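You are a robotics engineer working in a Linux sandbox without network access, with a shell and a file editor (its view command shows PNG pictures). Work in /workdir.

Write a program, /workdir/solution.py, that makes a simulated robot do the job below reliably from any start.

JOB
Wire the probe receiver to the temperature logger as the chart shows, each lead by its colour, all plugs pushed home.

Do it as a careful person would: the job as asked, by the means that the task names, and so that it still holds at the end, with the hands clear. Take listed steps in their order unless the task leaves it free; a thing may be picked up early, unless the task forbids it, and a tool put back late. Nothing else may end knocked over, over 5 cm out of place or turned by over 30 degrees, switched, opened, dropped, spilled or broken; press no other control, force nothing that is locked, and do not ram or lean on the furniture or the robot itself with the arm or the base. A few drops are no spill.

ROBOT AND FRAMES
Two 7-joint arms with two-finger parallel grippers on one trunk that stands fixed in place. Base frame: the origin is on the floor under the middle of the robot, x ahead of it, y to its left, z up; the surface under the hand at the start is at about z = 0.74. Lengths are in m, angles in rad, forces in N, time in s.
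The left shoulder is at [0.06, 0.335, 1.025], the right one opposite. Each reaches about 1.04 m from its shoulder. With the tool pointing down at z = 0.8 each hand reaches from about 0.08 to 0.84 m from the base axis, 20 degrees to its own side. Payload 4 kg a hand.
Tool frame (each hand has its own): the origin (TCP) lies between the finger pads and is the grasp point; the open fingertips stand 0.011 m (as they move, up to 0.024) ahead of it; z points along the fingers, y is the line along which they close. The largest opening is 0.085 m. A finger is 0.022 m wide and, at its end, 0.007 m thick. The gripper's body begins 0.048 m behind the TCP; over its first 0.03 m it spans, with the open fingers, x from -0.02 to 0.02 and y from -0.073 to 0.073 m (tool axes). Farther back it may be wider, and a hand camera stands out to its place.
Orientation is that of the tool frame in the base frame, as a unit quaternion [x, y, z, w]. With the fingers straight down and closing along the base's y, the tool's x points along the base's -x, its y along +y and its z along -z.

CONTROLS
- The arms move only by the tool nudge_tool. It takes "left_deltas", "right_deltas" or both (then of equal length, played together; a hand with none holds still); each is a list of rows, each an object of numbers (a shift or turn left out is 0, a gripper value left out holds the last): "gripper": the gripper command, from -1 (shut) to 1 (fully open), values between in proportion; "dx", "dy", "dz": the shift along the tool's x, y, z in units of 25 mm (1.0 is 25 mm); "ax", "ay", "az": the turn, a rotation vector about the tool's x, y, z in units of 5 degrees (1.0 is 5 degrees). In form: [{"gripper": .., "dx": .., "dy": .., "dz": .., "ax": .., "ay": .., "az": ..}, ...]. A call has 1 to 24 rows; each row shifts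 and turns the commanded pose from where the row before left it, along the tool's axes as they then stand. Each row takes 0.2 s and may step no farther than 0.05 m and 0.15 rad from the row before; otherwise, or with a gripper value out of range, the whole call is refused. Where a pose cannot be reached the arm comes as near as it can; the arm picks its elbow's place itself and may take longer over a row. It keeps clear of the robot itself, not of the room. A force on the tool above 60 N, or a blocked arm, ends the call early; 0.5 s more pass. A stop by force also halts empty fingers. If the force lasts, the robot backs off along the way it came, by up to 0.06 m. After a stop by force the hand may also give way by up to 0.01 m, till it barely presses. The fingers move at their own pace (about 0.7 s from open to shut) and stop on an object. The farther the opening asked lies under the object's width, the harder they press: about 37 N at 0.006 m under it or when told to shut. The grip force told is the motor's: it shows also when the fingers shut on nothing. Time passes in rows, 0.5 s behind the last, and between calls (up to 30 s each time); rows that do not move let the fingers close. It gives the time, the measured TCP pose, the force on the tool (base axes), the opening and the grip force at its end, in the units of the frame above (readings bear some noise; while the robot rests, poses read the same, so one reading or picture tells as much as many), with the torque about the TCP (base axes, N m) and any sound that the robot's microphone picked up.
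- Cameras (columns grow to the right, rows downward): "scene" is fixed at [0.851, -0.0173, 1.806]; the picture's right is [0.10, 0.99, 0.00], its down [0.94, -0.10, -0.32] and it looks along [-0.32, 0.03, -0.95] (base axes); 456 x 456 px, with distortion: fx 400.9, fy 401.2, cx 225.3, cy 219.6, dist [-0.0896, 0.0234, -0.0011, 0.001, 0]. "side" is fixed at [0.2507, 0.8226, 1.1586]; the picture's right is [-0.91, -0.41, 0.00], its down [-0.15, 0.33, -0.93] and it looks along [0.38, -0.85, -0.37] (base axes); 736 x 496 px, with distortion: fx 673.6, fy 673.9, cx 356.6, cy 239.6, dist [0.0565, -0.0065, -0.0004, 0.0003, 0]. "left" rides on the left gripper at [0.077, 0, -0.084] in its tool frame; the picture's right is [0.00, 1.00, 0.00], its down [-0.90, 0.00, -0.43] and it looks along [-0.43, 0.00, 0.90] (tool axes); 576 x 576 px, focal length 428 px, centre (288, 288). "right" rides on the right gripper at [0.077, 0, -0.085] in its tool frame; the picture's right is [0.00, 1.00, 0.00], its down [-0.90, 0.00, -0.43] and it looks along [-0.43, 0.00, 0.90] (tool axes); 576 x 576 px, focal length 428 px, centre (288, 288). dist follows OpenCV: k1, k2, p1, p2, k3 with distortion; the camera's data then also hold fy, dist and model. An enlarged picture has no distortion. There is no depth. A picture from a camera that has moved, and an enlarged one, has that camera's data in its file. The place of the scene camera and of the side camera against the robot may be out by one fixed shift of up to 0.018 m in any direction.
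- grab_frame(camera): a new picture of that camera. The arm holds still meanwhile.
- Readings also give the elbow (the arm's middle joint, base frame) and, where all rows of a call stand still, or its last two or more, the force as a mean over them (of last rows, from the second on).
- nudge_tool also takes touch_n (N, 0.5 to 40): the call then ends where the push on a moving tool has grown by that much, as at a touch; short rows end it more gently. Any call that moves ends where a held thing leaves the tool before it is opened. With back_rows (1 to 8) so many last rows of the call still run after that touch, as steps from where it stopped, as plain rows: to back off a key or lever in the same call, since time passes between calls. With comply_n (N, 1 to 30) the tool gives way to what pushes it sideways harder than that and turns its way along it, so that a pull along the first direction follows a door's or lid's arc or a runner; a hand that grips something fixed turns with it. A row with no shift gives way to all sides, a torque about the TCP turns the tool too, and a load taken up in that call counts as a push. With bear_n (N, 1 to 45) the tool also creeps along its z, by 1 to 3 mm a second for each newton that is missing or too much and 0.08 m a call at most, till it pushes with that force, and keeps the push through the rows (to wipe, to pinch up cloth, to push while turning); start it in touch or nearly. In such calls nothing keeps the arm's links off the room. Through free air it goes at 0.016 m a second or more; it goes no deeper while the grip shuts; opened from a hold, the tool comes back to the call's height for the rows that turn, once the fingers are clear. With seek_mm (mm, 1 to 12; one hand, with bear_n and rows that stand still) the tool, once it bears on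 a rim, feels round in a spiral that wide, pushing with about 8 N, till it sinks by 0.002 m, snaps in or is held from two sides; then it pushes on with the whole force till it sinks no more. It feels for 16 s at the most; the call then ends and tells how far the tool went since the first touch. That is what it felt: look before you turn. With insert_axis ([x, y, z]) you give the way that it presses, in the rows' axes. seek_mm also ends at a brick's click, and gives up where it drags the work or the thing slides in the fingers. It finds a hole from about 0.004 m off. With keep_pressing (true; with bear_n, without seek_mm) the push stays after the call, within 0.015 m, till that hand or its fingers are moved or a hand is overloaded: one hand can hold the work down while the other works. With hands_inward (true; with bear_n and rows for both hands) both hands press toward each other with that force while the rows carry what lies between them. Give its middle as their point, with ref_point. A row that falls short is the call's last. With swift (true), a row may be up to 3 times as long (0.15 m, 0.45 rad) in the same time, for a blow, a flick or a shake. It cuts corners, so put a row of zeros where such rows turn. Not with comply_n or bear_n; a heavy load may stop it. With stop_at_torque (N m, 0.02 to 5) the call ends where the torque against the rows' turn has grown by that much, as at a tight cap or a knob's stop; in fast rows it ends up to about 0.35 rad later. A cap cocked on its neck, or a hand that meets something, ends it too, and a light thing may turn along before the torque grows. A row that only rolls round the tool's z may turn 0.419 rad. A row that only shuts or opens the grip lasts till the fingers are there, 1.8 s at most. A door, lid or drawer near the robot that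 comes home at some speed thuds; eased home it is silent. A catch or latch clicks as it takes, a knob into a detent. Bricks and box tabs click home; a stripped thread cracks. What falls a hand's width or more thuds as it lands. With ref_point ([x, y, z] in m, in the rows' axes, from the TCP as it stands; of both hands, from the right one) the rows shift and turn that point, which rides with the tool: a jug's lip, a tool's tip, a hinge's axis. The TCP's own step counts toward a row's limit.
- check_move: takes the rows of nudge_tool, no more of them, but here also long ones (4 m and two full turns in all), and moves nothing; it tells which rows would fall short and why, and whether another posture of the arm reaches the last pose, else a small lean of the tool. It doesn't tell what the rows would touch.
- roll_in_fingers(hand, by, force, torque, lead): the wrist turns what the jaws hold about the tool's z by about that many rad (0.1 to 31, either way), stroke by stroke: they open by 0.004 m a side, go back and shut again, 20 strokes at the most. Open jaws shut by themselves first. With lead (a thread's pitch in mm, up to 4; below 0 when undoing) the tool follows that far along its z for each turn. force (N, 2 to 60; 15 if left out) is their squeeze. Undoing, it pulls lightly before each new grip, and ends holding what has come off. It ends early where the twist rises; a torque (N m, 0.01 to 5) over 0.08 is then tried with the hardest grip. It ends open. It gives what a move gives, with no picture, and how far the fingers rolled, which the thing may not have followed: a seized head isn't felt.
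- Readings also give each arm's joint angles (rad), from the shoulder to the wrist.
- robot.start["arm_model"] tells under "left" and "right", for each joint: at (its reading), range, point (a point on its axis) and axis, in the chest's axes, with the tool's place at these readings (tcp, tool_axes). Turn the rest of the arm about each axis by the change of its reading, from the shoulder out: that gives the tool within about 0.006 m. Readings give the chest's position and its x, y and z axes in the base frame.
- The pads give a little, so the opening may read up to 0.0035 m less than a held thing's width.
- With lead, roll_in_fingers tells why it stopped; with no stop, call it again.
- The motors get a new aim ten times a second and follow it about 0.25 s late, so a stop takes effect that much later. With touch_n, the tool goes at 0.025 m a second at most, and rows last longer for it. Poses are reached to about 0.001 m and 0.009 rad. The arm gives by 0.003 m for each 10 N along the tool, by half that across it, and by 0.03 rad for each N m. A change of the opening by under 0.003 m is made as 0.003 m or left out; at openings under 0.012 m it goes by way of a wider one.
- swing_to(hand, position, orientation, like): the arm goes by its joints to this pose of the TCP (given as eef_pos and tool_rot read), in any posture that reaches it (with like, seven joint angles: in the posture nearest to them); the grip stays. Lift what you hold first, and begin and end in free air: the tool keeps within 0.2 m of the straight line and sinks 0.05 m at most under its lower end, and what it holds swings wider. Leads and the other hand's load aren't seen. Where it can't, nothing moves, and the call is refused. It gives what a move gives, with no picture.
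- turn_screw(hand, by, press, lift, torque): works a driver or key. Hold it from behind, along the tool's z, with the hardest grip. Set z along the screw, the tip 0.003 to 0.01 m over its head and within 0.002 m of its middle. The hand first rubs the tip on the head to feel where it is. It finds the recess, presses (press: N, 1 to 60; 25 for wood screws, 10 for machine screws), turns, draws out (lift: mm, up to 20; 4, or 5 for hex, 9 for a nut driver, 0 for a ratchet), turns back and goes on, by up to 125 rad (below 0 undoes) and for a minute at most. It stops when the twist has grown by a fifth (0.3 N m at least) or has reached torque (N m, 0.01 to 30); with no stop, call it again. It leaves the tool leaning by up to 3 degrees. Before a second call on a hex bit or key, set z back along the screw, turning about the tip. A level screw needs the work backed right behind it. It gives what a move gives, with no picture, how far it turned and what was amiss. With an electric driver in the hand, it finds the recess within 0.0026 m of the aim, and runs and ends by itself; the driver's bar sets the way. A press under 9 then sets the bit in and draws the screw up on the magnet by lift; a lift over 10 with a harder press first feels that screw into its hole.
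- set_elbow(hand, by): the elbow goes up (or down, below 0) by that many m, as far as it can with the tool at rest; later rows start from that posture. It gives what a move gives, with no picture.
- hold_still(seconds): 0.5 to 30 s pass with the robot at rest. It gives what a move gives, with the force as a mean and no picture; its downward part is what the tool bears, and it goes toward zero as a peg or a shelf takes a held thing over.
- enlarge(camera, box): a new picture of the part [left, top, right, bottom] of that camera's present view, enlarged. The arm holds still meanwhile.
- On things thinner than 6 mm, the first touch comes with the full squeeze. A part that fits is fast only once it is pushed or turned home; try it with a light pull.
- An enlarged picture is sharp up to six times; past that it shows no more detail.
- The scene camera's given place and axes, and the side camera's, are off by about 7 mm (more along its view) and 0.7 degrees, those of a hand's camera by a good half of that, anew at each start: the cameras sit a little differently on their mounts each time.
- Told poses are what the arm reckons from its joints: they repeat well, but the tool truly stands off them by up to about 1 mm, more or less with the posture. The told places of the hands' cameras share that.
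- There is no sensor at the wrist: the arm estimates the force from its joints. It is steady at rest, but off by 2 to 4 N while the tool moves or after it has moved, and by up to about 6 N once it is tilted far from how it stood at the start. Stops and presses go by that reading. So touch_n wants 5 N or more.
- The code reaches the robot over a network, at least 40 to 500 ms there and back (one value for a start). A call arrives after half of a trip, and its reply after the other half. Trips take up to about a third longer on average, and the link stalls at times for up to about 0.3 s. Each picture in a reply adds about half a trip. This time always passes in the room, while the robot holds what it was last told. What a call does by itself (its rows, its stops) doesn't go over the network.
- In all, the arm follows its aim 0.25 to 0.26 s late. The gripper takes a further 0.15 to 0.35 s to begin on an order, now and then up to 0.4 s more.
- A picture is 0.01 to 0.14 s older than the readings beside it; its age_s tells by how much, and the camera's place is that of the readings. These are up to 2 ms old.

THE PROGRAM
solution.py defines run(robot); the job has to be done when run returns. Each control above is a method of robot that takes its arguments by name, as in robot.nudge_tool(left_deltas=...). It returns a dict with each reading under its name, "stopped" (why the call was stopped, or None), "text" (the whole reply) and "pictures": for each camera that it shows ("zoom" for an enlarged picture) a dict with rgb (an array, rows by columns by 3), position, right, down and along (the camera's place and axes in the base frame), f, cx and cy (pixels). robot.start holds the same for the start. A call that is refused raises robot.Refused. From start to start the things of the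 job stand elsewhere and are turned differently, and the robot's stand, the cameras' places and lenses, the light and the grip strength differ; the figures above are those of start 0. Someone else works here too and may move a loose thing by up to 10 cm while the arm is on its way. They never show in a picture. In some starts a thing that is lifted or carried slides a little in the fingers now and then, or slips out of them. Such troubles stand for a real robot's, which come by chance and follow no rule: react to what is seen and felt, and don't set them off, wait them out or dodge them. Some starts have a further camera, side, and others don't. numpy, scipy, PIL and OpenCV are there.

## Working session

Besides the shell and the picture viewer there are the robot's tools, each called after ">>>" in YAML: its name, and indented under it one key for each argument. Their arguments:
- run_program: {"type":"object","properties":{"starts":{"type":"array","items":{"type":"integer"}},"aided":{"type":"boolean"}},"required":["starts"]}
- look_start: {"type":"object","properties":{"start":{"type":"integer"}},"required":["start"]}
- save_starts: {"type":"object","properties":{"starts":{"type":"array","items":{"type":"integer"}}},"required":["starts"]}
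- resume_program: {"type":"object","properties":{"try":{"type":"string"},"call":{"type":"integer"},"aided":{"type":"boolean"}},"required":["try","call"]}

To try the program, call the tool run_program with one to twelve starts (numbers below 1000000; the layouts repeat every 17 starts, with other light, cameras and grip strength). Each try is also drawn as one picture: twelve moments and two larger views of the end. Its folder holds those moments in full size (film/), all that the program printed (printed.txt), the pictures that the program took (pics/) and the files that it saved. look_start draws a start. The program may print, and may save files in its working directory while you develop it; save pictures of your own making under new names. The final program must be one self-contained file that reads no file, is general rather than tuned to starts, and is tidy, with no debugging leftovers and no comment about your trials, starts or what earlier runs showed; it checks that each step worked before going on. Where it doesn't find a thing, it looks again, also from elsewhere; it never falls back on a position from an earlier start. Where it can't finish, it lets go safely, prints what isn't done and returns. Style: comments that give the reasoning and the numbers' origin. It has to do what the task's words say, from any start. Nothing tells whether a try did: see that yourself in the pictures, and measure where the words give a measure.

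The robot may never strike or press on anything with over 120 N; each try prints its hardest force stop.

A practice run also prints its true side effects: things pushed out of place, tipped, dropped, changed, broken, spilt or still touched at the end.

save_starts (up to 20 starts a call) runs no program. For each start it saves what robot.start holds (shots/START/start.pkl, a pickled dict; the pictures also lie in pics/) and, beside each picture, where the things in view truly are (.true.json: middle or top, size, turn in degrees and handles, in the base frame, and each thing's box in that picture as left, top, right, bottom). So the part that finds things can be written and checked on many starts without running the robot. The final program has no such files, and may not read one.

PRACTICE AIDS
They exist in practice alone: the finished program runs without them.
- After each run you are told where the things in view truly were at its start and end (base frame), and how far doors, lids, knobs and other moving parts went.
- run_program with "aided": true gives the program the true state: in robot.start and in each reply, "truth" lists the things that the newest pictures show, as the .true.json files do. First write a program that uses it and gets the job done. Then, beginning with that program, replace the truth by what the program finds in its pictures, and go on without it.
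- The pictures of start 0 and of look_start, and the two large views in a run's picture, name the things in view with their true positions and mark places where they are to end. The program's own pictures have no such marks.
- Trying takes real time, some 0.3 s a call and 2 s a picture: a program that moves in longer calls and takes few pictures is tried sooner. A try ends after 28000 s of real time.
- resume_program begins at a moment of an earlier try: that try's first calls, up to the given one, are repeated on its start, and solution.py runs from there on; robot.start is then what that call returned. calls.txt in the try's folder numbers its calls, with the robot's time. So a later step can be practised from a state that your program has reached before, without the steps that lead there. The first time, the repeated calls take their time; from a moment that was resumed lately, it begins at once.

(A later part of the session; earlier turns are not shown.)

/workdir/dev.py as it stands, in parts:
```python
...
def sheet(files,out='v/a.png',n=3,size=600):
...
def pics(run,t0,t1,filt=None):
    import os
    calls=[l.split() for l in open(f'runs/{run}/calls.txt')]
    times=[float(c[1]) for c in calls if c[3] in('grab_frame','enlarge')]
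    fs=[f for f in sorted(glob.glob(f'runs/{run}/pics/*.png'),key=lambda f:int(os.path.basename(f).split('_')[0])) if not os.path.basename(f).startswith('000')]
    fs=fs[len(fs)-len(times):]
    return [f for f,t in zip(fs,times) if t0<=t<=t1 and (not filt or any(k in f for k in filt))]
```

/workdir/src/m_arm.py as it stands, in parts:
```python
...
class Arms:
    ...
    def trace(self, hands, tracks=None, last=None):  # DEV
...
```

```bash
cd /workdir && W=200 ./fs.sh $(ls runs | grep ^027)
```

```text
## 027_start1 1314.9 | Not done: the white plug is not seen home in the receiver. 
 green@47 Pts<front left@103>*ts
 yellow@197 Ptpts<lane0 right@292>*ts
 white@401 Pt<lift@426>*Pts
 blue@573 Ptpts<lane1 left@680>*ts
 purple@797 P<moved@803>(gone@811)Pts
 orange@927 Pts<front right@993>ts
 red@1102 Pt<station@1137>*Ptpts
## 027_start106 1791.8 | Not done: the white plug is not seen home in the receiver. 
 green@46 Pt<holder@97>*ts
 yellow@189 Pts<lane2 left@256>ts
 white@344 Ptpts<lane1 right@447>ts
 blue@638 P(stop@660)Ptpts<front left@771>s(slid@789)ptptptptptptp
 purple@1002 Pts<lane0 right@1070>ts
 orange@1189 Pt<lift@1211>*Pts
 red@1329 Pts<lane1 left@1396>*ts
 blue@1487 Pts(slid@1552)(regroup:stop@1557)(regroup:stop@1561)ptpts(hole@1652)pts
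## 027_start12 1300.8 | All leads are wired as the chart shows. 
 green@48 Pts<lane2 left@112>ts
 yellow@210 Ptpts<lane1 right@307>ts
 white@406 Pts<front left@466>ts
 blue@554 Pts<lane0 right@613>*t(unseen@658)ts
 purple@796 Pt<lift@820>*Ptpts
 orange@959 Pts<lane1 left@1027>*ts
 red@1121 P<moved@1125>(gone@1132)Ptpts
## 027_start15 1222.7 | All leads are wired as the chart shows. 
 green@45 Pts<rows@98>
 yellow@146 Pt<holder@196>*ts
 white@287 Pts<lane2 left@356>*ts
 blue@446 Ptpts<lane1 right@550>ts
 purple@650 Ptpts<front left@740>*ts
 orange@835 Pts<lane0 right@897>s(slid@914)pts
 red@1007 Pt<lift@1035>*Ptpts
## 027_start2 1407.3 | All leads are wired as the chart shows. 
 green@52 Pts<lane0 right@110>*ts
 yellow@246 Pt<lift@269>*P(miss@295)Pts
 white@423 Pts<lane1 left@498>*ts
 blue@597 P<moved@602>(gone@608)Ptpts
 purple@769 Pts<front right@828>*ts
 orange@933 Pt<station@966>*Ptpts
 red@1127 Ptpts<lane2 right@1276>ts
## 027_start3 1313.9 | All leads are wired as the chart shows. 
 green@47 Pt<holder@97>*ts
 yellow@198 Pts<lane2 left@268>ts
 white@368 Pts<lane1 right@440>ts
 blue@548 Pts<front left@607>*ts
 purple@718 Pts<lane0 right@780>s(hole@812)pts
 orange@927 Ptpts
 red@1072 Ptpts<lane1 left@1175>*t(notfree@1215)ts
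## 027_start5 1184.5 | All leads are wired as the chart shows. 
 green@49 Pt<holder@98>*ts
 yellow@195 Pts<lane2 left@263>ts
 white@353 Pts<lane1 right@422>ts
 blue@529 Pts<front left@583>ts
 purple@675 Ptpts<lane0 right@764>*ts
 orange@879 Pt<lift@902>*Pts
 red@1016 Pts<lane1 left@1078>*ts
## 027_start7 2068.3 | Not done: the white plug is not seen home in the logger. Not done: the yellow plug is not seen home in the receiver. 
 green@49 P<moved@54>(gone@60)Pts
 yellow@178 Ptpts<front right@272>ts(reach@343)s(reach@355)s(reach@367)p(stop@384)(regroup:stop@390)(regroup:stop@397)t*(notfree@415)t(notfree@442)t(unseen@468)lPt(notfree@541)t(notfree@576)t(notfree@
 white@663 Pt<station@693>*Pt(miss@760)tpts
 blue@983 Ptpts<lane2 right@1093>ts
 purple@1204 Pts<rows@1267>
 orange@1340 Pt<holder@1394>*ts
 red@1514 Pts<lane2 left@1581>s(slid@1601)pts
 yellow@1697 Pt(unseen@1774)t(unseen@1800)tpt(unseen@1871)t(unseen@1903)ts(seat_plugs:stop@2018)
```

```bash
cd /workdir && awk '/^===== white/{p=1} /^===== blue/{p=0} p' runs/027_start1/trace.txt | grep -E "^(HELD|ENTER|PUSH|RELAX|SEATED|RING|TROUBLE|STEP|HANG)|NOTE" | cut -c1-190 | tail -32; grep FINAL runs/027_start1/trace.txt | grep white
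```

```text
   NOTE 428.0 ['heard: thud, thud']
TROUBLE 430.7 take_hanging injected slip
STEP 440.3 pick ()
HELD left in tool [ 1.6 -1.  22.7] tip [20.1 -0.7 43.8] angle 41.3 clear 6.9 score 0.68 width 0.014 True
STEP 454.6 take_hanging ('right', 0)
HANG white [0.4175 0.0212 0.7945] [-0.127   0.0213 -0.9917] tilt 7.4 roll 59 score 0.85 ('TRUE', array([ 0.2, -0.7, -0.4]), 149.0, 8)
HELD right in tool [-3.3  0.1 23.2] tip [14.   0.3 45.2] angle 38.2 clear 4.5 score 0.98 width 0.014 True
STEP 493.0 set_in ()
RING right [('logger', array([-0.1,  0.3,  0. ]))]
RING left [('receiver', array([ 0.7, -0.2,  0. ]))]
RING left []
RING right [('logger', array([0.2, 0. , 0. ]))]
HELD left in tool [ 0.5  0.1 23. ] tip [19.7  0.4 43.3] angle 43.4 clear 6.0 score 0.86 width 0.014 True
HELD right in tool [-3.   0.7 23.9] tip [12.8  0.7 47. ] angle 34.4 clear 6.0 score 0.89 width 0.014 True
ENTER left 515.7 tip [ 0.   0.2 -1. ] F [-4.4, 3.6, 9.4] grip 40.6  
HELD left in tool [ 0.1 -0.2 24.7] tip [21.2  0.  43.1] angle 48.8 clear 6.3 score 0.87 width 0.014 True
ENTER left 526.6 tip [-1.   1.4 -6.8] F [-1.8, 0.2, 2.9] grip 40.7  stopped in row 8 (left hand): it sank and bears again, or is held from two sides; the commanded pose is now the measured o
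ENTER right 530.8 tip [ 0.4  0.3 -0.5] F [-3.5, -2.2, 8.6] grip 40.8  
HELD right in tool [-2.9  0.6 24.1] tip [13.3  0.6 46.9] angle 35.6 clear 6.0 score 0.91 width 0.014 True
ENTER right 543.8 tip [ -0.8   0.2 -12.4] F [0.1, -1.3, 0.5] grip 41.3 SNAP stopped in row 8 (right hand): it sank and bears again, or is held from two sides; the commanded pose is now the m
PUSH 13 left 545.5 tip [-1.1  1.3 -6.7] F [-3.3, 2.1, 12.2] grip 40.5  
PUSH 18 left 547.1 tip [-1.   1.4 -6.8] F [-2.6, 0.9, 17.2] grip 40.7  
PUSH 23 left 548.8 tip [-0.8  1.  -6.8] F [-2.7, 1.7, 22.6] grip 41.1  
PUSH 28 left 550.4 tip [-0.9  0.8 -6.5] F [-3.6, 2.5, 28.0] grip 40.5  
PUSH 33 left 552.1 tip [-0.7  0.6 -6.5] F [-1.7, 1.8, 32.3] grip 41.4  
PUSH 39 left 553.7 tip [-0.8  0.3 -6.6] F [-1.6, 1.2, 38.5] grip 40.7  
PUSH 45 left 555.9 tip [-0.8 -0.3 -7. ] F [-2.7, 0.6, 3.5] grip 40.8  stopped in row 5 (left hand): the arm was blocked; the commanded pose is now the measured one
RELAX left 558.4 tip [ 1.5 -1.1 -6.6] F [-13.8, 11.1, 4.2] grip 40.2  
PUSH 13 right 560.1 tip [ -0.6   0.3 -13.5] F [-4.8, -3.4, 13.0] grip 41.1  
RELAX right 562.6 tip [ -0.5   0.2 -13.4] F [-1.1, -1.4, 3.4] grip 41.2  
SEATED left gap 5.2 score 0.46 [ 0.6  0.2 19.2] False
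SEATED right gap 0.1 score 0.96 [-0.5 -0.1 14.1] True
FINAL white receiver gap 10.5 score 0.73
FINAL white logger gap -0.6 score 0.97
FINAL white receiver gap 8.5 score 0.84
FINAL white receiver gap 9.7 score 0.88
FINAL white receiver gap 10.3 score 0.67
```

```bash
cd /workdir && awk '/^===== white/{p=1} /^===== blue/{p=0} p' runs/027_start7/trace.txt | grep -E "^(HELD|ENTER|PUSH|RELAX|SEATED|RING|TROUBLE|STEP|HANG)|NOTE" | cut -c1-190 | tail -26; grep FINAL runs/027_start7/trace.txt | grep -E "white|yellow"; echo;  awk '/^===== white/{p=1} /^===== blue/{p=0} p' runs/027_start106/trace.txt | grep -E "^(HELD|ENTER|PUSH|RELAX|SEATED|RING|TROUBLE|STEP|HANG)|NOTE" | cut -c1-190 | tail -22; grep FINAL runs/027_start106/trace.txt | grep -E "(white|blue) rec"
```

```text
PUSH 13 right 920.3 tip [ -0.2  -0.3 -11.2] F [-4.0, -1.5, 12.8] grip 41.2  
PUSH 18 right 922.0 tip [ -0.3  -0.4 -11.3] F [-0.6, -0.4, 17.8] grip 40.8  
PUSH 23 right 923.6 tip [ -0.   -0.5 -11.4] F [-2.5, -1.5, 24.3] grip 41.0  
PUSH 28 right 925.3 tip [  0.   -0.3 -11.5] F [-1.3, -1.3, 28.9] grip 41.1  
PUSH 33 right 927.0 tip [  0.5  -0.6 -11.4] F [-1.3, -1.1, 33.0] grip 40.6  
PUSH 39 right 928.6 tip [  1.1  -0.5 -11.7] F [-1.1, -1.4, 38.8] grip 41.1  
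PUSH 45 right 930.3 tip [  1.7  -0.3 -12. ] F [-1.9, -2.1, 45.7] grip 40.7  
RELAX right 932.9 tip [  1.1  -0.3 -12.2] F [1.8, 3.1, 3.1] grip 40.5  
SEATED right gap 3.3 score 0.70 [ 0.1 -0.3 17.3] False
PUSH 13 right 940.8 tip [ -0.2   0.4 -10.9] F [-1.3, -1.9, 12.9] grip 41.0  
PUSH 18 right 942.4 tip [ -0.3   0.4 -11.6] F [-2.5, -2.0, 18.5] grip 41.2  
PUSH 23 right 944.1 tip [ -0.2   0.4 -11.6] F [-3.6, -1.3, 23.1] grip 40.3  
PUSH 28 right 945.8 tip [ -0.2   0.5 -11.8] F [-1.5, -0.4, 29.0] grip 40.3  
PUSH 33 right 947.4 tip [  0.1   0.5 -11.9] F [-3.1, -1.5, 33.6] grip 40.8  
PUSH 39 right 949.1 tip [  0.7   0.4 -12.4] F [-0.7, -1.2, 38.5] grip 41.1  
PUSH 45 right 950.8 tip [  1.8   0.9 -14.9] F [-1.9, -0.4, 44.8] grip 40.5  
RELAX right 953.4 tip [  1.1   0.7 -15.3] F [2.1, 1.4, 3.1] grip 40.9  
SEATED right gap 2.8 score 0.67 [-0.1 -0.9 16.8] False
PUSH 13 right 961.1 tip [ -0.4  -0.6 -11.2] F [-1.9, 0.2, 12.4] grip 40.8  
PUSH 18 right 962.7 tip [ -0.3  -0.6 -11.2] F [-2.6, -1.0, 18.7] grip 40.8  
PUSH 23 right 964.4 tip [ -0.3  -0.7 -11.2] F [-1.2, -0.5, 23.4] grip 40.9  
PUSH 28 right 966.1 tip [ -0.   -0.7 -11.5] F [-2.4, -1.4, 28.3] grip 40.8  
PUSH 33 right 967.7 tip [  0.7  -0.9 -11.6] F [-0.4, -0.4, 33.3] grip 41.1  
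PUSH 39 right 969.4 tip [  1.3  -0.9 -11.9] F [-1.2, -1.8, 39.8] grip 40.8  
PUSH 45 right 971.1 tip [  1.8  -0.9 -12. ] F [-1.3, -2.2, 45.1] grip 41.3  
RELAX right 973.6 tip [  1.5  -1.  -12.1] F [-1.1, 3.3, 4.4] grip 40.9  
FINAL white receiver gap 0.3 score 0.78
FINAL white logger gap 4.0 score 0.94
FINAL yellow receiver gap 12.1 score 0.68
FINAL yellow logger gap -0.3 score 0.96
FINAL white logger gap 5.4 score 0.93
FINAL yellow receiver gap 10.7 score 0.90
FINAL white logger gap 5.4 score 0.94
FINAL yellow receiver gap 10.3 score 0.70
FINAL white logger gap 5.6 score 0.95
FINAL yellow receiver gap 11.1 score 0.89

PUSH 23 left 584.2 tip [  2.8  -0.5 -11.6] F [-2.2, 2.8, 22.4] grip 29.9  
PUSH 28 left 585.8 tip [  2.8  -0.4 -11.9] F [-1.5, 1.0, 27.4] grip 29.5  
PUSH 33 left 587.4 tip [  3.   -0.4 -12.3] F [-2.2, 1.0, 32.4] grip 29.5  
PUSH 39 left 589.1 tip [  3.    0.4 -18.4] F [-2.6, 1.4, 39.3] grip 29.9  
RELAX left 591.5 tip [  2.4   0.7 -18.4] F [1.0, 2.8, 3.8] grip 30.3  
SEATED left gap 3.2 score 0.61 [ 2.7 -0.4 17.2] False
PUSH 13 left 599.5 tip [  0.8  -0.7 -10.8] F [-3.8, 3.7, 12.8] grip 29.8  
PUSH 18 left 601.2 tip [  0.9  -0.8 -10.9] F [-3.6, 3.0, 18.5] grip 29.3  
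PUSH 23 left 602.8 tip [  1.4  -0.9 -11.3] F [-0.5, 1.1, 23.1] grip 29.4  
PUSH 28 left 604.4 tip [  1.4  -0.9 -11.5] F [-2.6, 2.2, 27.9] grip 29.8  
PUSH 33 left 606.0 tip [  1.4  -0.9 -11.8] F [-2.2, 1.4, 32.4] grip 30.3  
PUSH 39 left 607.6 tip [  1.2  -0.6 -18.5] F [-1.2, 1.4, 33.2] grip 29.8  
RELAX left 610.1 tip [  0.8  -0.  -18.4] F [-0.7, 2.8, 4.4] grip 30.2  
SEATED left gap 3.8 score 0.57 [ 2.8  0.2 17.8] False
PUSH 13 left 617.7 tip [  2.2  -0.7 -10.7] F [-4.3, 3.2, 13.6] grip 29.9  
PUSH 18 left 619.3 tip [  2.2  -0.7 -11.3] F [-2.6, 2.8, 18.1] grip 29.6  
PUSH 23 left 621.0 tip [  2.1  -0.7 -11.6] F [-1.6, 2.1, 22.9] grip 29.7  
PUSH 28 left 622.6 tip [  2.4  -1.  -11.8] F [-1.3, 1.3, 27.8] grip 30.0  
PUSH 33 left 624.2 tip [  2.6  -1.1 -12.5] F [-2.2, 0.8, 32.7] grip 29.6  
PUSH 39 left 625.9 tip [  2.8  -1.3 -18.8] F [-3.7, 1.9, 38.2] grip 30.1  
RELAX left 628.4 tip [  2.3  -0.7 -18.6] F [2.1, 1.5, 4.4] grip 30.0  
SEATED right gap 0.3 score 0.93 [-0.   0.1 14.3] True
FINAL blue receiver gap 3.2 score 0.65
FINAL white receiver gap 4.3 score 0.82
FINAL blue receiver gap 3.0 score 0.89
FINAL white receiver gap 2.2 score 0.57
FINAL blue receiver gap 2.4 score 0.90
FINAL white receiver gap 3.5 score 0.79
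FINAL white receiver gap 4.1 score 0.81
```

```bash
cd /workdir && python - <<'P'
from dev import *
a=pics('027_start1',505,568,['zoom']); b=pics('027_start7',885,980,['zoom']); c=pics('027_start106',550,634,['zoom'])
print(a,b,c)
sheet(a[-6:-2]+a[-2:-1]+b[-8:-3:1][:3]+b[-2:]+c[-4:-2],n=4,size=400)
P
```

```text
['runs/027_start1/pics/316_zoom.png', 'runs/027_start1/pics/319_zoom.png', 'runs/027_start1/pics/320_zoom.png', 'runs/027_start1/pics/321_zoom.png', 'runs/027_start1/pics/322_zoom.png', 'runs/027_start1/pics/327_zoom.png', 'runs/027_start1/pics/334_zoom.png', 'runs/027_start1/pics/352_zoom.png', 'runs/027_start1/pics/353_zoom.png'] ['runs/027_start7/pics/520_zoom.png', 'runs/027_start7/pics/521_zoom.png', 'runs/027_start7/pics/536_zoom.png', 'runs/027_start7/pics/550_zoom.png', 'runs/027_start7/pics/565_zoom.png'] ['runs/027_start106/pics/351_zoom.png', 'runs/027_start106/pics/365_zoom.png', 'runs/027_start106/pics/378_zoom.png', 'runs/027_start106/pics/392_zoom.png', 'runs/027_start106/pics/405_zoom.png']
```

View /workdir/v/a.png

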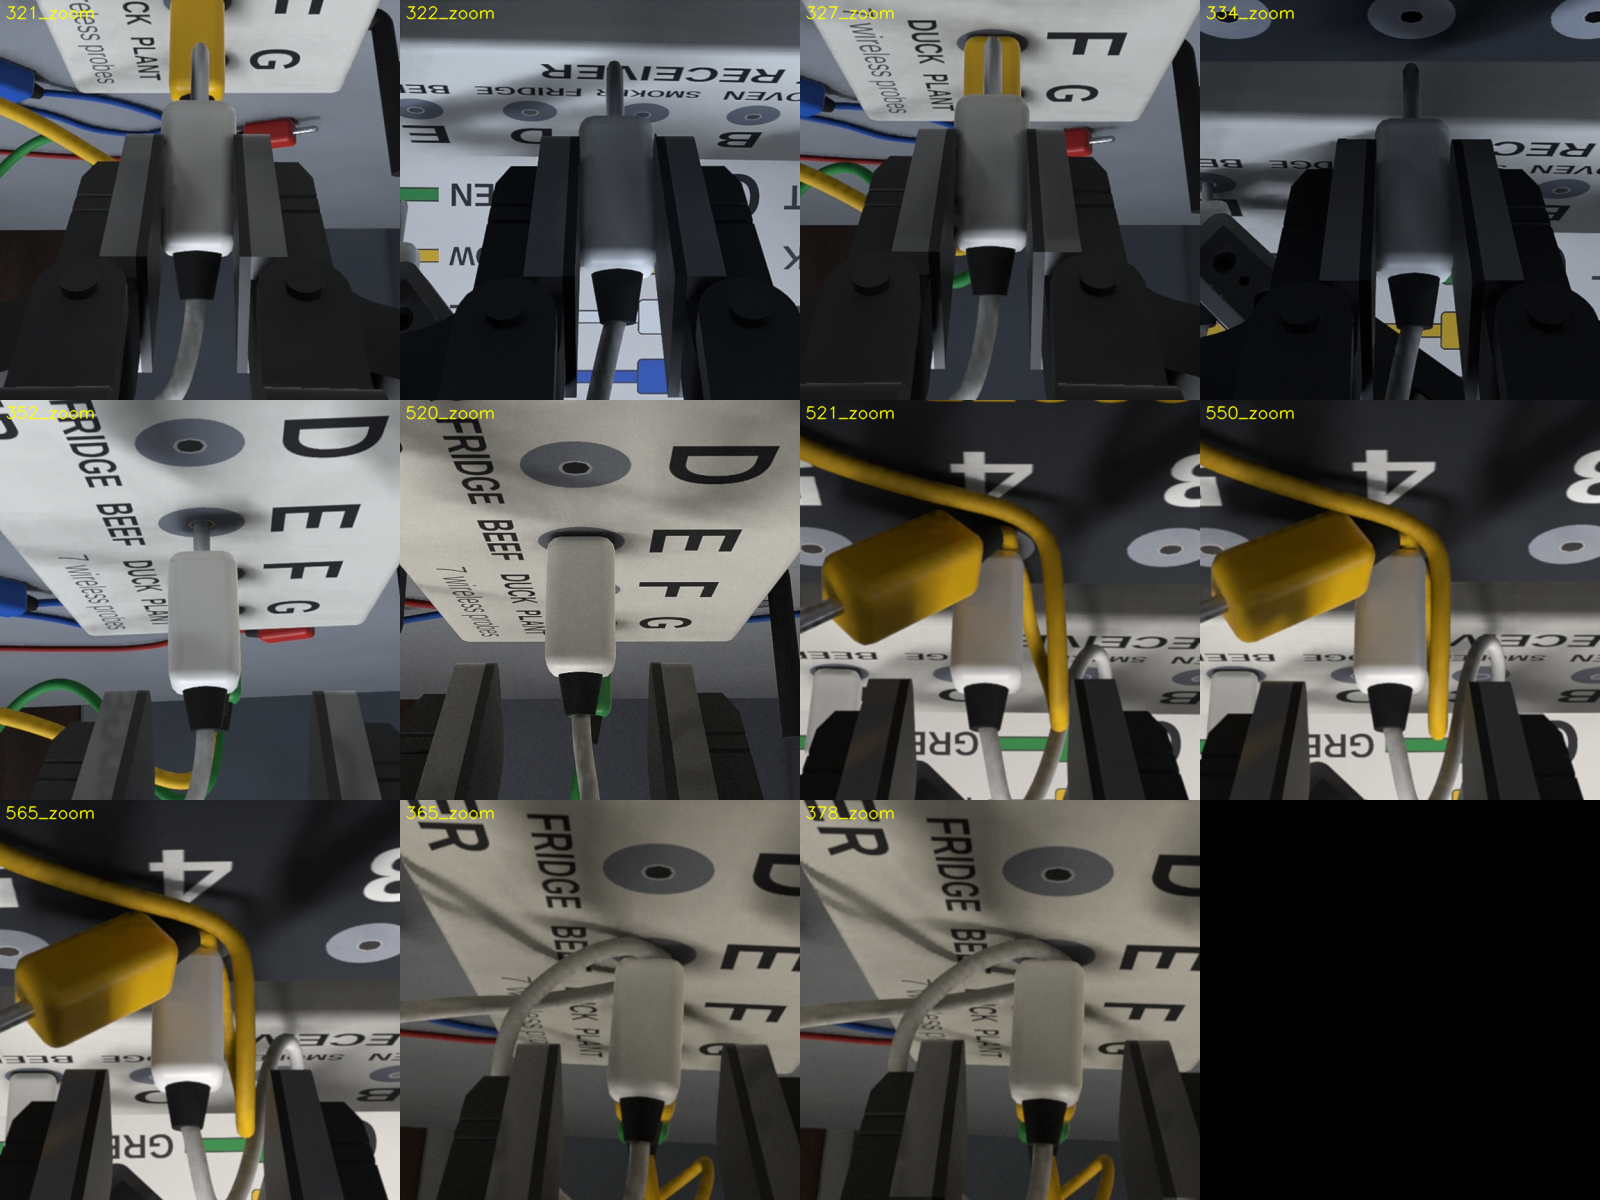

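```bash
cd /workdir && cat > tr.sh <<'P'
#!/bin/sh
# tr.sh RUN T0 T1 [regex]
awk -v a=$2 -v b=$3 '/^   t /{t=$2} {if(t>=a&&t<=b)print}' runs/$1/trace.txt | grep -vE "^   pic|^STATE|^TRACK" | grep -E "${4:-.}" | sed 's/, approached as far as the arm can//; s/ (1 is at the shoulder)//; s/; the commanded pose is now the measured one//' | cut -c1-${W:-190}
P
chmod +x tr.sh; ./tr.sh 027_start106 645 662; echo; ./tr.sh 027_start106 770 1000 "^(HELD|HANG|STEP|TROUBLE)|yaw" | head -34; echo; ./tr.sh 027_start7 322 392 | grep -v "^RING" | head -40
```

```text
   t 647.1 left [0.6647 0.1831 1.0452] [-0.5  0.2  0.1] F [-1.0, 1.3, -0.7] w 0.0853 q [ 0.28  0.81  0.27  0.64 -0.28  1.69 -1.7 ]
   t 651.1 left [0.6672 0.3094 1.0821] [-0.1 -0.6 -0.4] F [-0.9, -1.9, -2.1] w 0.0853 q [ 0.05  0.44  0.02  1.25  0.    1.07 -0.03]
LYING 0.14 right along room 0.023 blue [ 0.7772 -0.1694  0.747 ] [ 0.9989  0.037  -0.0295] tilt 88.3 roll 28 score 0.97 ('TRUE', array([ 0.2, -0.3, -0. ]), -89.0, 90)
LYING 0.31 right cross room 0.065 blue [ 0.4808 -0.1756  0.747 ] [-0.9993 -0.0088 -0.0354] tilt 88.0 roll 88 score 0.98 ('TRUE', array([ 0.8, -0.6, -0.2]), -89.0, 90)
   berth [-0.0142 -0.0528  0.    ]
   t 656.2 right [ 0.7111 -0.2246  0.8407] [ 0.9 -0.5 -0.1] F [-1.1, -0.9, -2.0] w 0.0403 q [ 0.53  0.8   0.45  1.92  0.27 -0.34 -0.6 ]
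CLOSE blue [ 0.7765 -0.1687  0.7459] [ 0.9995  0.0259 -0.0151] tilt 89.1 roll 60 score 0.82 ('TRUE', array([-0.5,  0.4, -1.1]), -89.0, 90)
   t 659.1 right [ 0.7597 -0.1683  0.7865] [-0.6  0.8 -0.2] F [-1.0, 0.3, -2.5] w 0.0238 q [ 0.6   0.99  0.46  1.7   0.14 -0.29 -0.61]
   t 660.9 right [ 0.7599 -0.1692  0.7773] [-0.4 -0.1 10.6] F [-1.6, -0.2, -0.9] w 0.0238 q [ 0.61  1.02  0.48  1.7   0.16 -0.31 -0.66]
   NOTE 660.9 ["stopped in row 5 (right hand): the force on the tool changed by as much as was asked; the commanded pose now lies on the row's line, as far along as the tool got"]
TROUBLE 660.9 pick a move was stopped

TROUBLE 774.8 set_in injected slip
STEP 778.9 set_in ()
HELD left in tool [10.   0.8 16.8] tip [29.4  0.4 37. ] angle 43.7 clear 8.1 score 0.30 width 0.0144 False
HELD right in tool [ 5.8 -0.2 14.3] tip [23.  -0.1 36.4] angle 37.8 clear 3.2 score 0.86 width 0.0176 True
TROUBLE 789.2 set_in a plug has slid in the fingers
STEP 797.0 put_down ('left',)
STEP 806.5 take_hanging ('left', 0)
HANG blue [0.476  0.0257 0.7973] [-0.5438 -0.1409 -0.8273] tilt 34.2 roll 54 score 0.96 ('TRUE', array([-0.6, -1.7, -1.2]), -115.0, 34)
   yaw 54 askew 9.92072777137188 toward -25.701160204934084
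HELD left in tool [ 4.8  0.1 25.9] tip [19.8 -0.4 49.5] angle 32.5 clear 12.2 score 0.90 width 0.014 False
STEP 831.1 put_down ('left',)
STEP 837.7 take_hanging ('left', 0)
HANG blue [0.4744 0.027  0.7974] [-0.5441 -0.1418 -0.827 ] tilt 34.2 roll 65 score 0.96 ('TRUE', array([-0.2, -1.4, -1. ]), -115.0, 34)
   yaw 66 askew 6.08533314366311 toward -20.537359850589514
HELD left in tool [ 3.3 -0.  12.5] tip [21.3 -0.1 33.9] angle 40.2 clear 0.2 score 0.90 width 0.014 False
STEP 858.7 put_down ('left',)
STEP 864.4 take_hanging ('left', 0)
HANG blue [0.4749 0.0273 0.7975] [-0.543  -0.1421 -0.8276] tilt 34.1 roll 54 score 0.96 ('TRUE', array([-0.7, -1.1, -2. ]), -115.0, 34)
   yaw 54 askew 9.67196204581645 toward -25.731194863583102
HELD left in tool [ 4.2 -0.1 26.4] tip [19.3 -0.6 50. ] angle 32.6 clear 12.4 score 0.91 width 0.014 False
STEP 885.0 put_down ('left',)
STEP 890.8 take_hanging ('left', 0)
HANG blue [0.4754 0.0272 0.797 ] [-0.542  -0.1497 -0.8269] tilt 34.2 roll 55 score 0.96 ('TRUE', array([-0.2, -1.2, -1.4]), -114.0, 34)
   yaw 54 askew 10.378249827095608 toward -26.08500547443602
HELD left in tool [ 3.8 -0.  27.8] tip [18.9 -0.5 51.4] angle 32.5 clear 13.4 score 0.91 width 0.014 False
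STEP 911.8 put_down ('left',)
STEP 917.7 take_hanging ('left', 0)
HANG blue [0.4744 0.0291 0.7975] [-0.5407 -0.1487 -0.828 ] tilt 34.1 roll 66 score 0.96 ('TRUE', array([-0.3, -1.4, -1. ]), -114.0, 34)
   yaw 66 askew 5.139457795268843 toward -20.842643101850197
HELD left in tool [ 4.5  0.3 10.6] tip [22.7  0.1 31.9] angle 40.4 clear -0.4 score 0.90 width 0.014 False
STEP 938.1 put_down ('left',)
STEP 943.9 take_hanging ('left', 0)
HANG blue [0.4756 0.027  0.7977] [-0.5408 -0.1465 -0.8283] tilt 34.1 roll 65 score 0.96 ('TRUE', array([-0. , -1.4, -1.8]), -115.0, 34)
   yaw 66 askew 5.7389165253978724 toward -20.720578783526097

   t 323.5 right [0.4269 0.023  0.837 ] [-0.2 -0.1 -0.8] F [-3.0, 0.8, -0.1] w 0.0396 q [ 0.83  0.84 -0.27  1.4   0.58  1.22  1.51]
   t 325.9 right [0.4555 0.0136 0.8378] [0.2 0.7 0. ] F [-2.2, 2.7, 0.2] w 0.0396 q [0.98 0.83 0.1  1.38 0.33 1.13 1.76]
   t 327.4 right [0.4553 0.0137 0.8381]  F [-3.1, 2.5, -0.2] w 0.014 q [0.98 0.83 0.1  1.38 0.33 1.13 1.76]
HELD right in tool [-1.5 -0.1 18.5] tip [20.2  0.  36.3] angle 50.6 clear 0.8 score 0.95 width 0.014 True
STEP 327.4 set_in ()
   t 333.6 right [ 0.4197 -0.0301  0.9546] [-0.3 -0.1 -0.4] F [0.3, 1.2, -1.4] w 0.014 q [1.38 0.35 0.36 2.06 0.94 0.66 1.25]
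   t 333.6 left [0.4951 0.1087 0.9544] [ 0.1 -1.3 -0.6] F [0.9, -0.7, 1.3] w 0.014 q [-0.08  0.58 -0.19  1.65 -0.68  1.12 -1.08]
   t 337.4 left [ 0.57   -0.0889  0.9665] [0.1 0.8 1.2] F [0.1, 0.8, -0.2] w 0.014 q [ 0.27  0.73 -0.18  1.36 -0.79  0.91 -1.49]
   t 337.4 right [ 0.448  -0.1602  0.9513] [1.1 0.4 0.8] F [-0.6, 4.0, 0.9] w 0.014 q [1.27 0.24 0.52 2.52 2.09 0.53 0.39]
   t 343.5 left [ 0.57   -0.0891  0.9651] [-77.9 -40.7  -0.1] F [0.1, 0.8, 2.1] w 0.014 q [ 0.27  0.74 -0.18  1.36 -0.79  0.9  -1.48]
   t 343.5 right [ 0.4485 -0.1588  0.9012] [-98.3  -0.7  50.7] F [-1.1, 0.0, 1.0] w 0.014 q [-0.03  1.1  -1.5   2.53  1.9   1.84  0.68]
   NOTE 343.5 ['right hand out of reach: row 4 (row 4: joint 4 at its end; short by 0.018 m and 0.0 rad)']
TROUBLE 343.5 set_in a pose is out of reach
   t 345.1 left [ 0.57   -0.0891  0.9652]  F [0.2, 0.6, 2.1] w 0.014 q [ 0.27  0.74 -0.18  1.36 -0.79  0.9  -1.48]
   t 345.1 right [ 0.4486 -0.1591  0.9015]  F [-1.1, 0.0, 1.0] w 0.014 q [-0.03  1.1  -1.5   2.53  1.9   1.84  0.69]
   t 347.0 left [ 0.5696 -0.0897  0.9653] [-0.4 -0.6  0.1] F [0.3, -0.3, 1.4] w 0.014 q [ 0.27  0.74 -0.18  1.36 -0.79  0.9  -1.48]
   t 347.0 right [ 0.4489 -0.1592  0.9607] [ 0.3 -0.1  0.2] F [-1.6, 1.7, -1.1] w 0.014 q [-0.17  0.85 -1.61  2.45  1.75  1.61  0.83]
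   t 349.8 right [ 0.4192 -0.0302  0.9545] [-0.8 -0.2 -0.5] F [-0.7, 0.9, 0.1] w 0.014 q [ 0.25  0.9  -1.47  2.03  1.53  1.69  0.86]
   t 349.8 left [0.4942 0.1103 0.9554] [-0.8  0.3  0.4] F [1.2, 0.1, -0.3] w 0.014 q [-0.08  0.58 -0.18  1.65 -0.69  1.13 -1.07]
STEP 349.8 set_in ()
   t 350.8 right [ 0.4202 -0.0302  0.9555] [ 0.2 -0.2  0.5] F [-0.4, -0.3, -0.6] w 0.014 q [ 0.24  0.9  -1.48  2.03  1.53  1.68  0.86]
   t 350.8 left [0.4951 0.1096 0.9552] [ 0.1 -0.4  0.2] F [2.2, -0.4, -0.7] w 0.014 q [-0.07  0.58 -0.18  1.64 -0.68  1.14 -1.08]
   t 354.0 left [ 0.5703 -0.0912  0.9653] [ 0.5 -1.1 -0. ] F [0.3, 0.6, -0.5] w 0.014 q [ 0.28  0.73 -0.17  1.36 -0.8   0.9  -1.48]
   t 354.0 right [ 0.4465 -0.161   0.9506] [-0.3  0.1  0.1] F [-2.2, 1.8, 0.5] w 0.014 q [-0.13  0.86 -1.56  2.48  1.77  1.62  0.78]
   t 355.8 left [ 0.5698 -0.0886  0.9655] [-78.1 -40.2   0.3] F [1.8, 0.8, 0.7] w 0.014 q [ 0.28  0.73 -0.17  1.37 -0.8   0.9  -1.48]
   t 355.8 right [ 0.4478 -0.1596  0.9007] [-98.7  -1.5  50.2] F [-0.6, 2.4, 2.4] w 0.014 q [-0.02  1.1  -1.5   2.53  1.9   1.85  0.68]
   NOTE 355.8 ['right hand out of reach: row 4 (row 4: joint 4 at its end; short by 0.017 m and 0.0 rad)']
TROUBLE 355.8 set_in a pose is out of reach
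   t 357.4 left [ 0.5698 -0.0887  0.9654]  F [1.7, 0.9, 0.9] w 0.014 q [ 0.28  0.73 -0.17  1.37 -0.8   0.9  -1.48]
   t 357.4 right [ 0.4479 -0.1597  0.901 ]  F [-0.7, 2.4, 2.4] w 0.014 q [-0.02  1.1  -1.5   2.53  1.9   1.85  0.68]
   t 359.2 left [ 0.5696 -0.0896  0.9653] [-0.2 -0.9  0. ] F [0.5, -1.9, 0.7] w 0.014 q [ 0.28  0.73 -0.17  1.36 -0.8   0.9  -1.48]
   t 359.2 right [ 0.4482 -0.1592  0.9611] [0.3 0.5 0.6] F [-2.4, 0.7, -1.0] w 0.014 q [-0.17  0.86 -1.62  2.45  1.74  1.62  0.84]
   t 362.1 right [ 0.4197 -0.03    0.9536] [-0.3  0.  -1.4] F [0.1, 0.7, 1.1] w 0.014 q [ 0.25  0.91 -1.47  2.03  1.54  1.69  0.85]
   t 362.1 left [0.4949 0.11   0.9551] [-0.1  0.   0.1] F [-0.1, 0.8, 0.3] w 0.014 q [-0.09  0.58 -0.2   1.65 -0.68  1.13 -1.09]
STEP 362.1 set_in ()
   t 363.0 right [ 0.4207 -0.0298  0.9554] [0.7 0.2 0.4] F [-2.4, 0.5, -0.7] w 0.014 q [ 0.24  0.9  -1.48  2.02  1.53  1.69  0.86]
   t 363.0 left [0.4947 0.1103 0.955 ] [-0.3  0.3  0. ] F [0.8, -0.5, 0.6] w 0.014 q [-0.09  0.58 -0.2   1.65 -0.68  1.13 -1.08]
   t 366.1 left [ 0.5706 -0.09    0.9646] [ 1.1  0.1 -0.7] F [1.4, 0.0, 1.2] w 0.014 q [ 0.27  0.74 -0.19  1.36 -0.79  0.9  -1.5 ]
   t 366.1 right [ 0.4451 -0.1615  0.9493] [-1.4 -0.5 -1.2] F [-0.3, 1.9, 0.2] w 0.014 q [-0.13  0.86 -1.57  2.49  1.78  1.62  0.77]
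   t 367.8 left [ 0.5698 -0.091   0.9659] [-78.1 -42.6   0.7] F [1.2, 0.1, 1.6] w 0.014 q [ 0.27  0.73 -0.19  1.36 -0.78  0.89 -1.49]
```

```bash
cd /workdir && ./tr.sh 027_start7 374 400 | head -24; echo; ./tr.sh 027_start106 1545 1563 | head -24; python - <<'P'
import re,glob,numpy as np
for f in sorted(glob.glob('runs/02[57]_*/trace.txt')):
    t=open(f).read()
    q=np.array([m.split() for m in re.findall(r'^   t \S+ right .* q \[([^\]]*)\]',t,re.M)],float)
    r=eval(re.search(r'ROWS (.*) MOUNT',t).group(1))
    print(f.split('/')[1],'q4max %.2f'%q[:,3].max(),'q3min %.2f'%q[:,2].min(),np.round(r[1][0][:2],2),round(r[1][1]),end=' | ')
P
```

```text
   t 374.9 right [ 0.4199 -0.0295  0.955 ] [-0.1  0.5  0. ] F [0.0, -1.1, 1.1] w 0.014 q [ 0.25  0.89 -1.47  2.03  1.54  1.68  0.85]
   t 374.9 left [0.4949 0.1093 0.955 ] [-0.1 -0.7  0. ] F [3.0, 0.9, 1.7] w 0.014 q [-0.08  0.58 -0.18  1.65 -0.68  1.13 -1.09]
STEP 374.9 put_down ('left',)
   t 378.6 left [0.4084 0.1454 0.7855] [-1.6 -4.6  0.1] F [2.6, -5.5, 5.0] w 0.014 q [-0.24  0.83 -0.28  2.04 -0.86  0.68 -0.54]
   t 378.6 right [ 0.4089 -0.0366  0.8388] [-1.1  3.4 -1.2] F [-1.0, 8.1, -3.2] w 0.014 q [ 0.3   1.12 -1.29  2.26  1.84  1.63  0.67]
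   t 380.5 left [0.4084 0.145  0.7857]  F [0.1, -1.7, 1.8] w 0.0344 q [-0.24  0.83 -0.28  2.05 -0.86  0.68 -0.54]
   t 384.5 left [0.4352 0.2101 0.9753] [ -4.8 -29.9  -4.7] F [0.8, -10.9, -3.9] w 0.0344 q [-0.03  0.36 -0.18  1.7  -0.21  1.21 -0.94]
   NOTE 384.5 ['stopped in row 16 (right hand): the arm was blocked']
TROUBLE 384.5 put_down a move was stopped
   t 386.1 right [0.4169 0.0145 0.8708]  F [-0.1, 10.8, 2.1] w 0.014 q [ 0.3   1.1  -1.32  2.26  1.98  1.62  0.67]
   t 386.9 left [0.4351 0.2101 0.975 ]  F [0.8, -10.0, -3.7] w 0.0344 q [-0.02  0.36 -0.18  1.7  -0.21  1.21 -0.95]
   t 389.1 left [0.4364 0.2257 1.0088] [ -3.6 -14.3  -4.6] F [-1.0, -33.7, -16.6] w 0.0323 q [ 0.    0.31 -0.17  1.63 -0.12  1.3  -0.95]
   t 390.5 left [0.4875 0.1983 1.0296] [-179.8 -111.7  -52.9] F [-1.5, -11.3, -5.1] w 0.0836 q [ 0.    0.38 -0.22  1.48 -0.13  1.32 -0.8 ]
   NOTE 390.5 ['stopped in row 4 (left hand): the arm was blocked (hand on something outside)']
TROUBLE 390.5 regroup a move was stopped
   t 392.2 right [0.4218 0.0453 0.8963]  F [2.4, 13.6, 7.7] w 0.014 q [ 0.31  1.08 -1.34  2.24  2.06  1.6   0.69]
   t 393.8 left [0.4892 0.2053 1.0326]  F [-0.3, -1.7, -2.0] w 0.0351 q [ 0.    0.38 -0.21  1.46 -0.11  1.34 -0.8 ]
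   t 395.9 left [0.4383 0.2279 1.0645] [ -1.7 -12.1  -7.4] F [1.0, -24.1, -17.3] w 0.0336 q [ 0.    0.28 -0.17  1.5  -0.13  1.47 -0.97]
   t 397.5 left [0.5096 0.2041 1.0698] [-157.7 -105.9  -12.7] F [-3.4, -7.8, -5.9] w 0.0836 q [ 0.    0.38 -0.23  1.34 -0.09  1.42 -0.74]
   NOTE 397.5 ['stopped in row 5 (left hand): the arm was blocked (hand on something outside)']
TROUBLE 397.5 regroup a move was stopped
STEP 397.5 take_hanging ('left', 0)
   t 400.0 right [0.3627 0.0123 0.9909] [4.8 8.9 5.2] F [17.8, 31.2, 11.4] w 0.014 q [ 0.11  1.04 -1.75  1.55  1.05  1.7   1.68]

   t 1545.3 left [0.6367 0.1713 0.9621] [-0.4  0.  -0.6] F [-1.2, -0.9, -0.2] w 0.014 q [ 0.02  0.72  0.12  1.26 -0.74  1.26 -1.28]
   t 1545.3 right [0.5146 0.1073 0.9563] [ 0.4 -0.2 -0.2] F [0.1, -0.6, -2.0] w 0.014 q [ 0.82  0.67 -0.38  1.52  1.13  0.98  1.36]
RING right [('logger', array([0.1, 0.3, 0. ]))]
   t 1549.2 left [0.7253 0.1341 0.9621] [-0.6  0.6 -0.4] F [-2.1, 0.6, -1.2] w 0.014 q [ 0.07  0.97  0.13  0.75 -0.73  1.44 -1.5 ]
   t 1549.2 right [0.6139 0.1058 0.857 ] [-0.4  0.2  0.5] F [-0.5, 0.0, -2.3] w 0.014 q [ 0.74  0.9  -0.29  1.39  1.25  0.81  1.35]
RING left [('receiver', array([-1.1, -0.9,  0. ]))]
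   t 1552.3 left [0.7302 0.0712 0.8523] [ 1.9  8.5 -0.2] F [-4.0, 13.0, 3.2] w 0.014 q [ 0.17  1.08  0.11  0.87 -0.75  1.19 -1.46]
   t 1552.3 right [0.6134 0.106  0.8565] [-0.9  0.4 -0. ] F [-1.0, -0.1, -2.2] w 0.014 q [ 0.74  0.9  -0.29  1.39  1.26  0.8   1.35]
RING left []
RING right [('logger', array([ 0.5, -0.4,  0. ]))]
HELD left in tool [ 2.3 -0.2 12.9] tip [18.6 -0.3 35.7] angle 35.6 clear -0.1 score 0.72 width 0.014 False
HELD right in tool [ 1.4 -0.6 20.3] tip [19.6 -0.4 41.6] angle 40.5 clear 5.0 score 0.95 width 0.014 True
TROUBLE 1552.3 set_in a plug has slid in the fingers
   t 1555.0 right [0.6134 0.106  0.8567]  F [-0.9, -0.1, -2.2] w 0.014 q [ 0.74  0.9  -0.29  1.39  1.26  0.8   1.35]
   t 1555.0 left [0.7302 0.0711 0.8523]  F [-4.2, 12.8, 3.2] w 0.014 q [ 0.17  1.08  0.11  0.86 -0.75  1.19 -1.46]
   t 1557.8 left [0.7257 0.0769 0.9189] [ -4.5   5.8 -42.8] F [-1.3, 4.6, -6.7] w 0.014 q [ 0.16  1.04  0.13  0.72 -0.7   1.38 -1.62]
   t 1557.8 right [0.6144 0.1059 0.9649] [ 1.  -0.1 -1.4] F [-0.3, 0.3, -2.5] w 0.014 q [ 0.69  0.77 -0.39  1.29  1.09  0.96  1.6 ]
   NOTE 1557.8 ['stopped in row 8 (left hand): the arm was blocked']
TROUBLE 1557.8 regroup a move was stopped
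   t 1559.2 right [0.6143 0.1059 0.9648]  F [-0.4, 0.3, -2.5] w 0.014 q [ 0.69  0.77 -0.39  1.29  1.09  0.96  1.6 ]
   t 1559.2 left [0.7257 0.077  0.919 ]  F [-1.4, 4.3, -6.3] w 0.014 q [ 0.16  1.04  0.13  0.72 -0.7   1.38 -1.62]
   t 1561.3 left [0.7207 0.0816 0.9268] [ -5.    4.6 -34.9] F [-0.7, 3.6, -4.9] w 0.014 q [ 0.16  1.07  0.14  0.63 -0.69  1.48 -1.69]
   t 1561.3 right [0.6137 0.1058 0.9681] [-0.6 -0.1  1.8] F [-1.3, 0.8, -2.7] w 0.014 q [ 0.69  0.76 -0.39  1.29  1.09  0.96  1.61]
   NOTE 1561.3 ['stopped in row 5 (left hand): the arm was blocked']
025_start0 q4max 2.42 q3min -0.87 [ 0.56 -0.06] 6 | 025_start10 q4max 2.47 q3min -0.72 [ 0.56 -0.03] 3 | 025_start103 q4max 2.47 q3min -0.96 [ 0.56 -0.03] 2 | 025_start105 q4max 2.47 q3min -1.01 [ 0.62 -0.02] 0 | 025_start11 q4max 2.50 q3min -1.74 [0.56 0.04] 4 | 025_start13 q4max 2.50 q3min -1.73 [ 0.58 -0.07] 0 | 025_start14 q4max 2.47 q3min -0.68 [ 0.61 -0.1 ] 0 | 025_start16 q4max 2.31 q3min -0.74 [ 0.56 -0.04] 2 | 025_start4 q4max 2.25 q3min -0.66 [0.62 0.07] 2 | 025_start6 q4max 2.28 q3min -0.74 [ 0.56 -0.02] 1 | 025_start8 q4max 2.46 q3min -1.10 [ 0.56 -0.05] 0 | 025_start9 q4max 2.47 q3min -0.87 [0.62 0.06] 0 | 027_start1 q4max 2.48 q3min -0.92 [ 0.56 -0.03] 2 | 027_start106 q4max 2.47 q3min -1.24 [0.62 0.07] 2 | 027_start12 q4max 2.46 q3min -1.35 [ 0.57 -0.08] 0 | 027_start15 q4max 2.50 q3min -1.76 [ 0.61 -0.05] 0 | 027_start2 q4max 2.51 q3min -1.77 [ 0.56 -0.04] 2 | 027_start3 q4max 2.49 q3min -0.78 [ 0.62 -0.02] 0 | 027_start5 q4max 2.50 q3min -1.76 [ 0.58 -0.03] 0 | 027_start7 q4max 2.53 q3min -1.75 [ 0.56 -0.04] 2 | 
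```

```bash
cd /workdir && python - <<'P'
from dev import *
a=pics('027_start106',820,860); b=pics('027_start7',380,400,['scene']); c=pics('027_start106',1545,1560,['scene'])
print(a,b,c)
sheet(a[:8]+b[:2]+c[:2],n=4,size=400)
P
./tr.sh 027_start106 822 859 "^   t|HELD" | head -20
```

```text
['runs/027_start106/pics/510_zoom.png', 'runs/027_start106/pics/511_zoom.png', 'runs/027_start106/pics/513_zoom.png', 'runs/027_start106/pics/518_zoom.png', 'runs/027_start106/pics/527_zoom.png', 'runs/027_start106/pics/528_zoom.png', 'runs/027_start106/pics/530_zoom.png', 'runs/027_start106/pics/535_zoom.png'] ['runs/027_start7/pics/238_scene.png', 'runs/027_start7/pics/245_scene.png'] ['runs/027_start106/pics/926_scene.png', 'runs/027_start106/pics/933_scene.png', 'runs/027_start106/pics/938_scene.png']
   t 823.0 right [0.4457 0.0624 1.0612] [ 0.8 -0.5 -0.3] F [-0.2, -0.1, -1.6] w 0.014 q [ 0.58  0.64 -0.48  0.97  0.29  1.59  0.94]
   t 825.5 left [0.5175 0.0978 0.8887] [-0.1  0.5 -0.6] F [-3.2, 0.9, 0.5] w 0.0853 q [ 0.16  0.75 -0.    1.43 -0.56  1.22 -0.96]
   t 828.2 left [0.5132 0.065  0.8138] [6.8 5.2 6.1] F [2.3, 9.2, 14.5] w 0.0403 q [ 0.1   1.28 -0.08  0.9  -0.68  1.73 -1.17]
   t 829.6 left [0.4937 0.0387 0.8137] [4.9 3.1 6. ] F [7.2, 13.7, 18.3] w 0.0403 q [ 0.14  1.25 -0.09  0.99 -0.69  1.66 -1.17]
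   t 831.1 left [0.4935 0.0385 0.8136]  F [7.4, 13.9, 19.8] w 0.014 q [ 0.13  1.25 -0.09  1.   -0.69  1.66 -1.16]
HELD left in tool [ 4.8  0.1 25.9] tip [19.8 -0.4 49.5] angle 32.5 clear 12.2 score 0.90 width 0.014 False
   t 832.9 left [0.4935 0.0385 0.8139]  F [7.1, 14.2, 20.2] w 0.0349 q [ 0.13  1.25 -0.09  1.   -0.69  1.66 -1.16]
   t 837.7 left [0.489  0.2384 0.917 ] [ -1.   -1.6 -23. ] F [-1.0, -0.5, -0.1] w 0.0349 q [ 0.12  0.55  0.08  1.58 -0.26  1.2  -0.75]
   t 838.5 right [0.4446 0.0634 1.0609] [-0.3  0.5 -0.1] F [-2.3, -0.4, 0.0] w 0.014 q [ 0.57  0.64 -0.49  0.97  0.28  1.58  0.96]
   t 839.3 right [0.4456 0.0626 1.0632] [ 0.7 -0.3 -0.3] F [-1.7, 0.8, -0.5] w 0.014 q [ 0.57  0.64 -0.48  0.96  0.28  1.59  0.95]
   t 842.0 left [0.4526 0.1083 0.897 ] [ 0.4 -0.4  0.2] F [-0.7, 1.3, -0.8] w 0.085 q [ 0.2   0.44  0.03  1.99 -0.82  0.74 -1.2 ]
   t 847.4 right [0.4447 0.0631 1.0377] [-0.2  0.2 -0.1] F [-0.4, -1.2, -1.1] w 0.014 q [ 0.56  0.64 -0.48  1.05  0.28  1.51  0.95]
   t 850.2 right [0.4447 0.0626 1.0618] [-0.2 -0.3  0.3] F [-1.6, 0.8, -1.0] w 0.014 q [ 0.58  0.64 -0.48  0.96  0.28  1.59  0.95]
   t 852.7 left [0.5164 0.0996 0.8888] [ 0.3  0.9 -0.6] F [-1.4, 0.0, 0.5] w 0.085 q [ 0.15  0.75 -0.01  1.44 -0.55  1.21 -0.96]
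   t 855.7 left [0.5    0.0659 0.8133] [2.4 0.9 5.1] F [-0.6, 4.0, 12.3] w 0.04 q [ 0.04  1.2  -0.08  1.15 -0.76  1.57 -1.21]
   t 857.3 left [0.4834 0.0356 0.8051] [-2.  -2.  -3.1] F [-2.7, 1.0, 0.5] w 0.04 q [ 0.06  1.24 -0.12  1.19 -0.81  1.53 -1.18]
   t 858.7 left [0.4834 0.0357 0.8051]  F [-2.6, 0.9, 0.5] w 0.014 q [ 0.06  1.24 -0.12  1.19 -0.81  1.53 -1.18]
HELD left in tool [ 3.3 -0.  12.5] tip [21.3 -0.1 33.9] angle 40.2 clear 0.2 score 0.90 width 0.014 False
```

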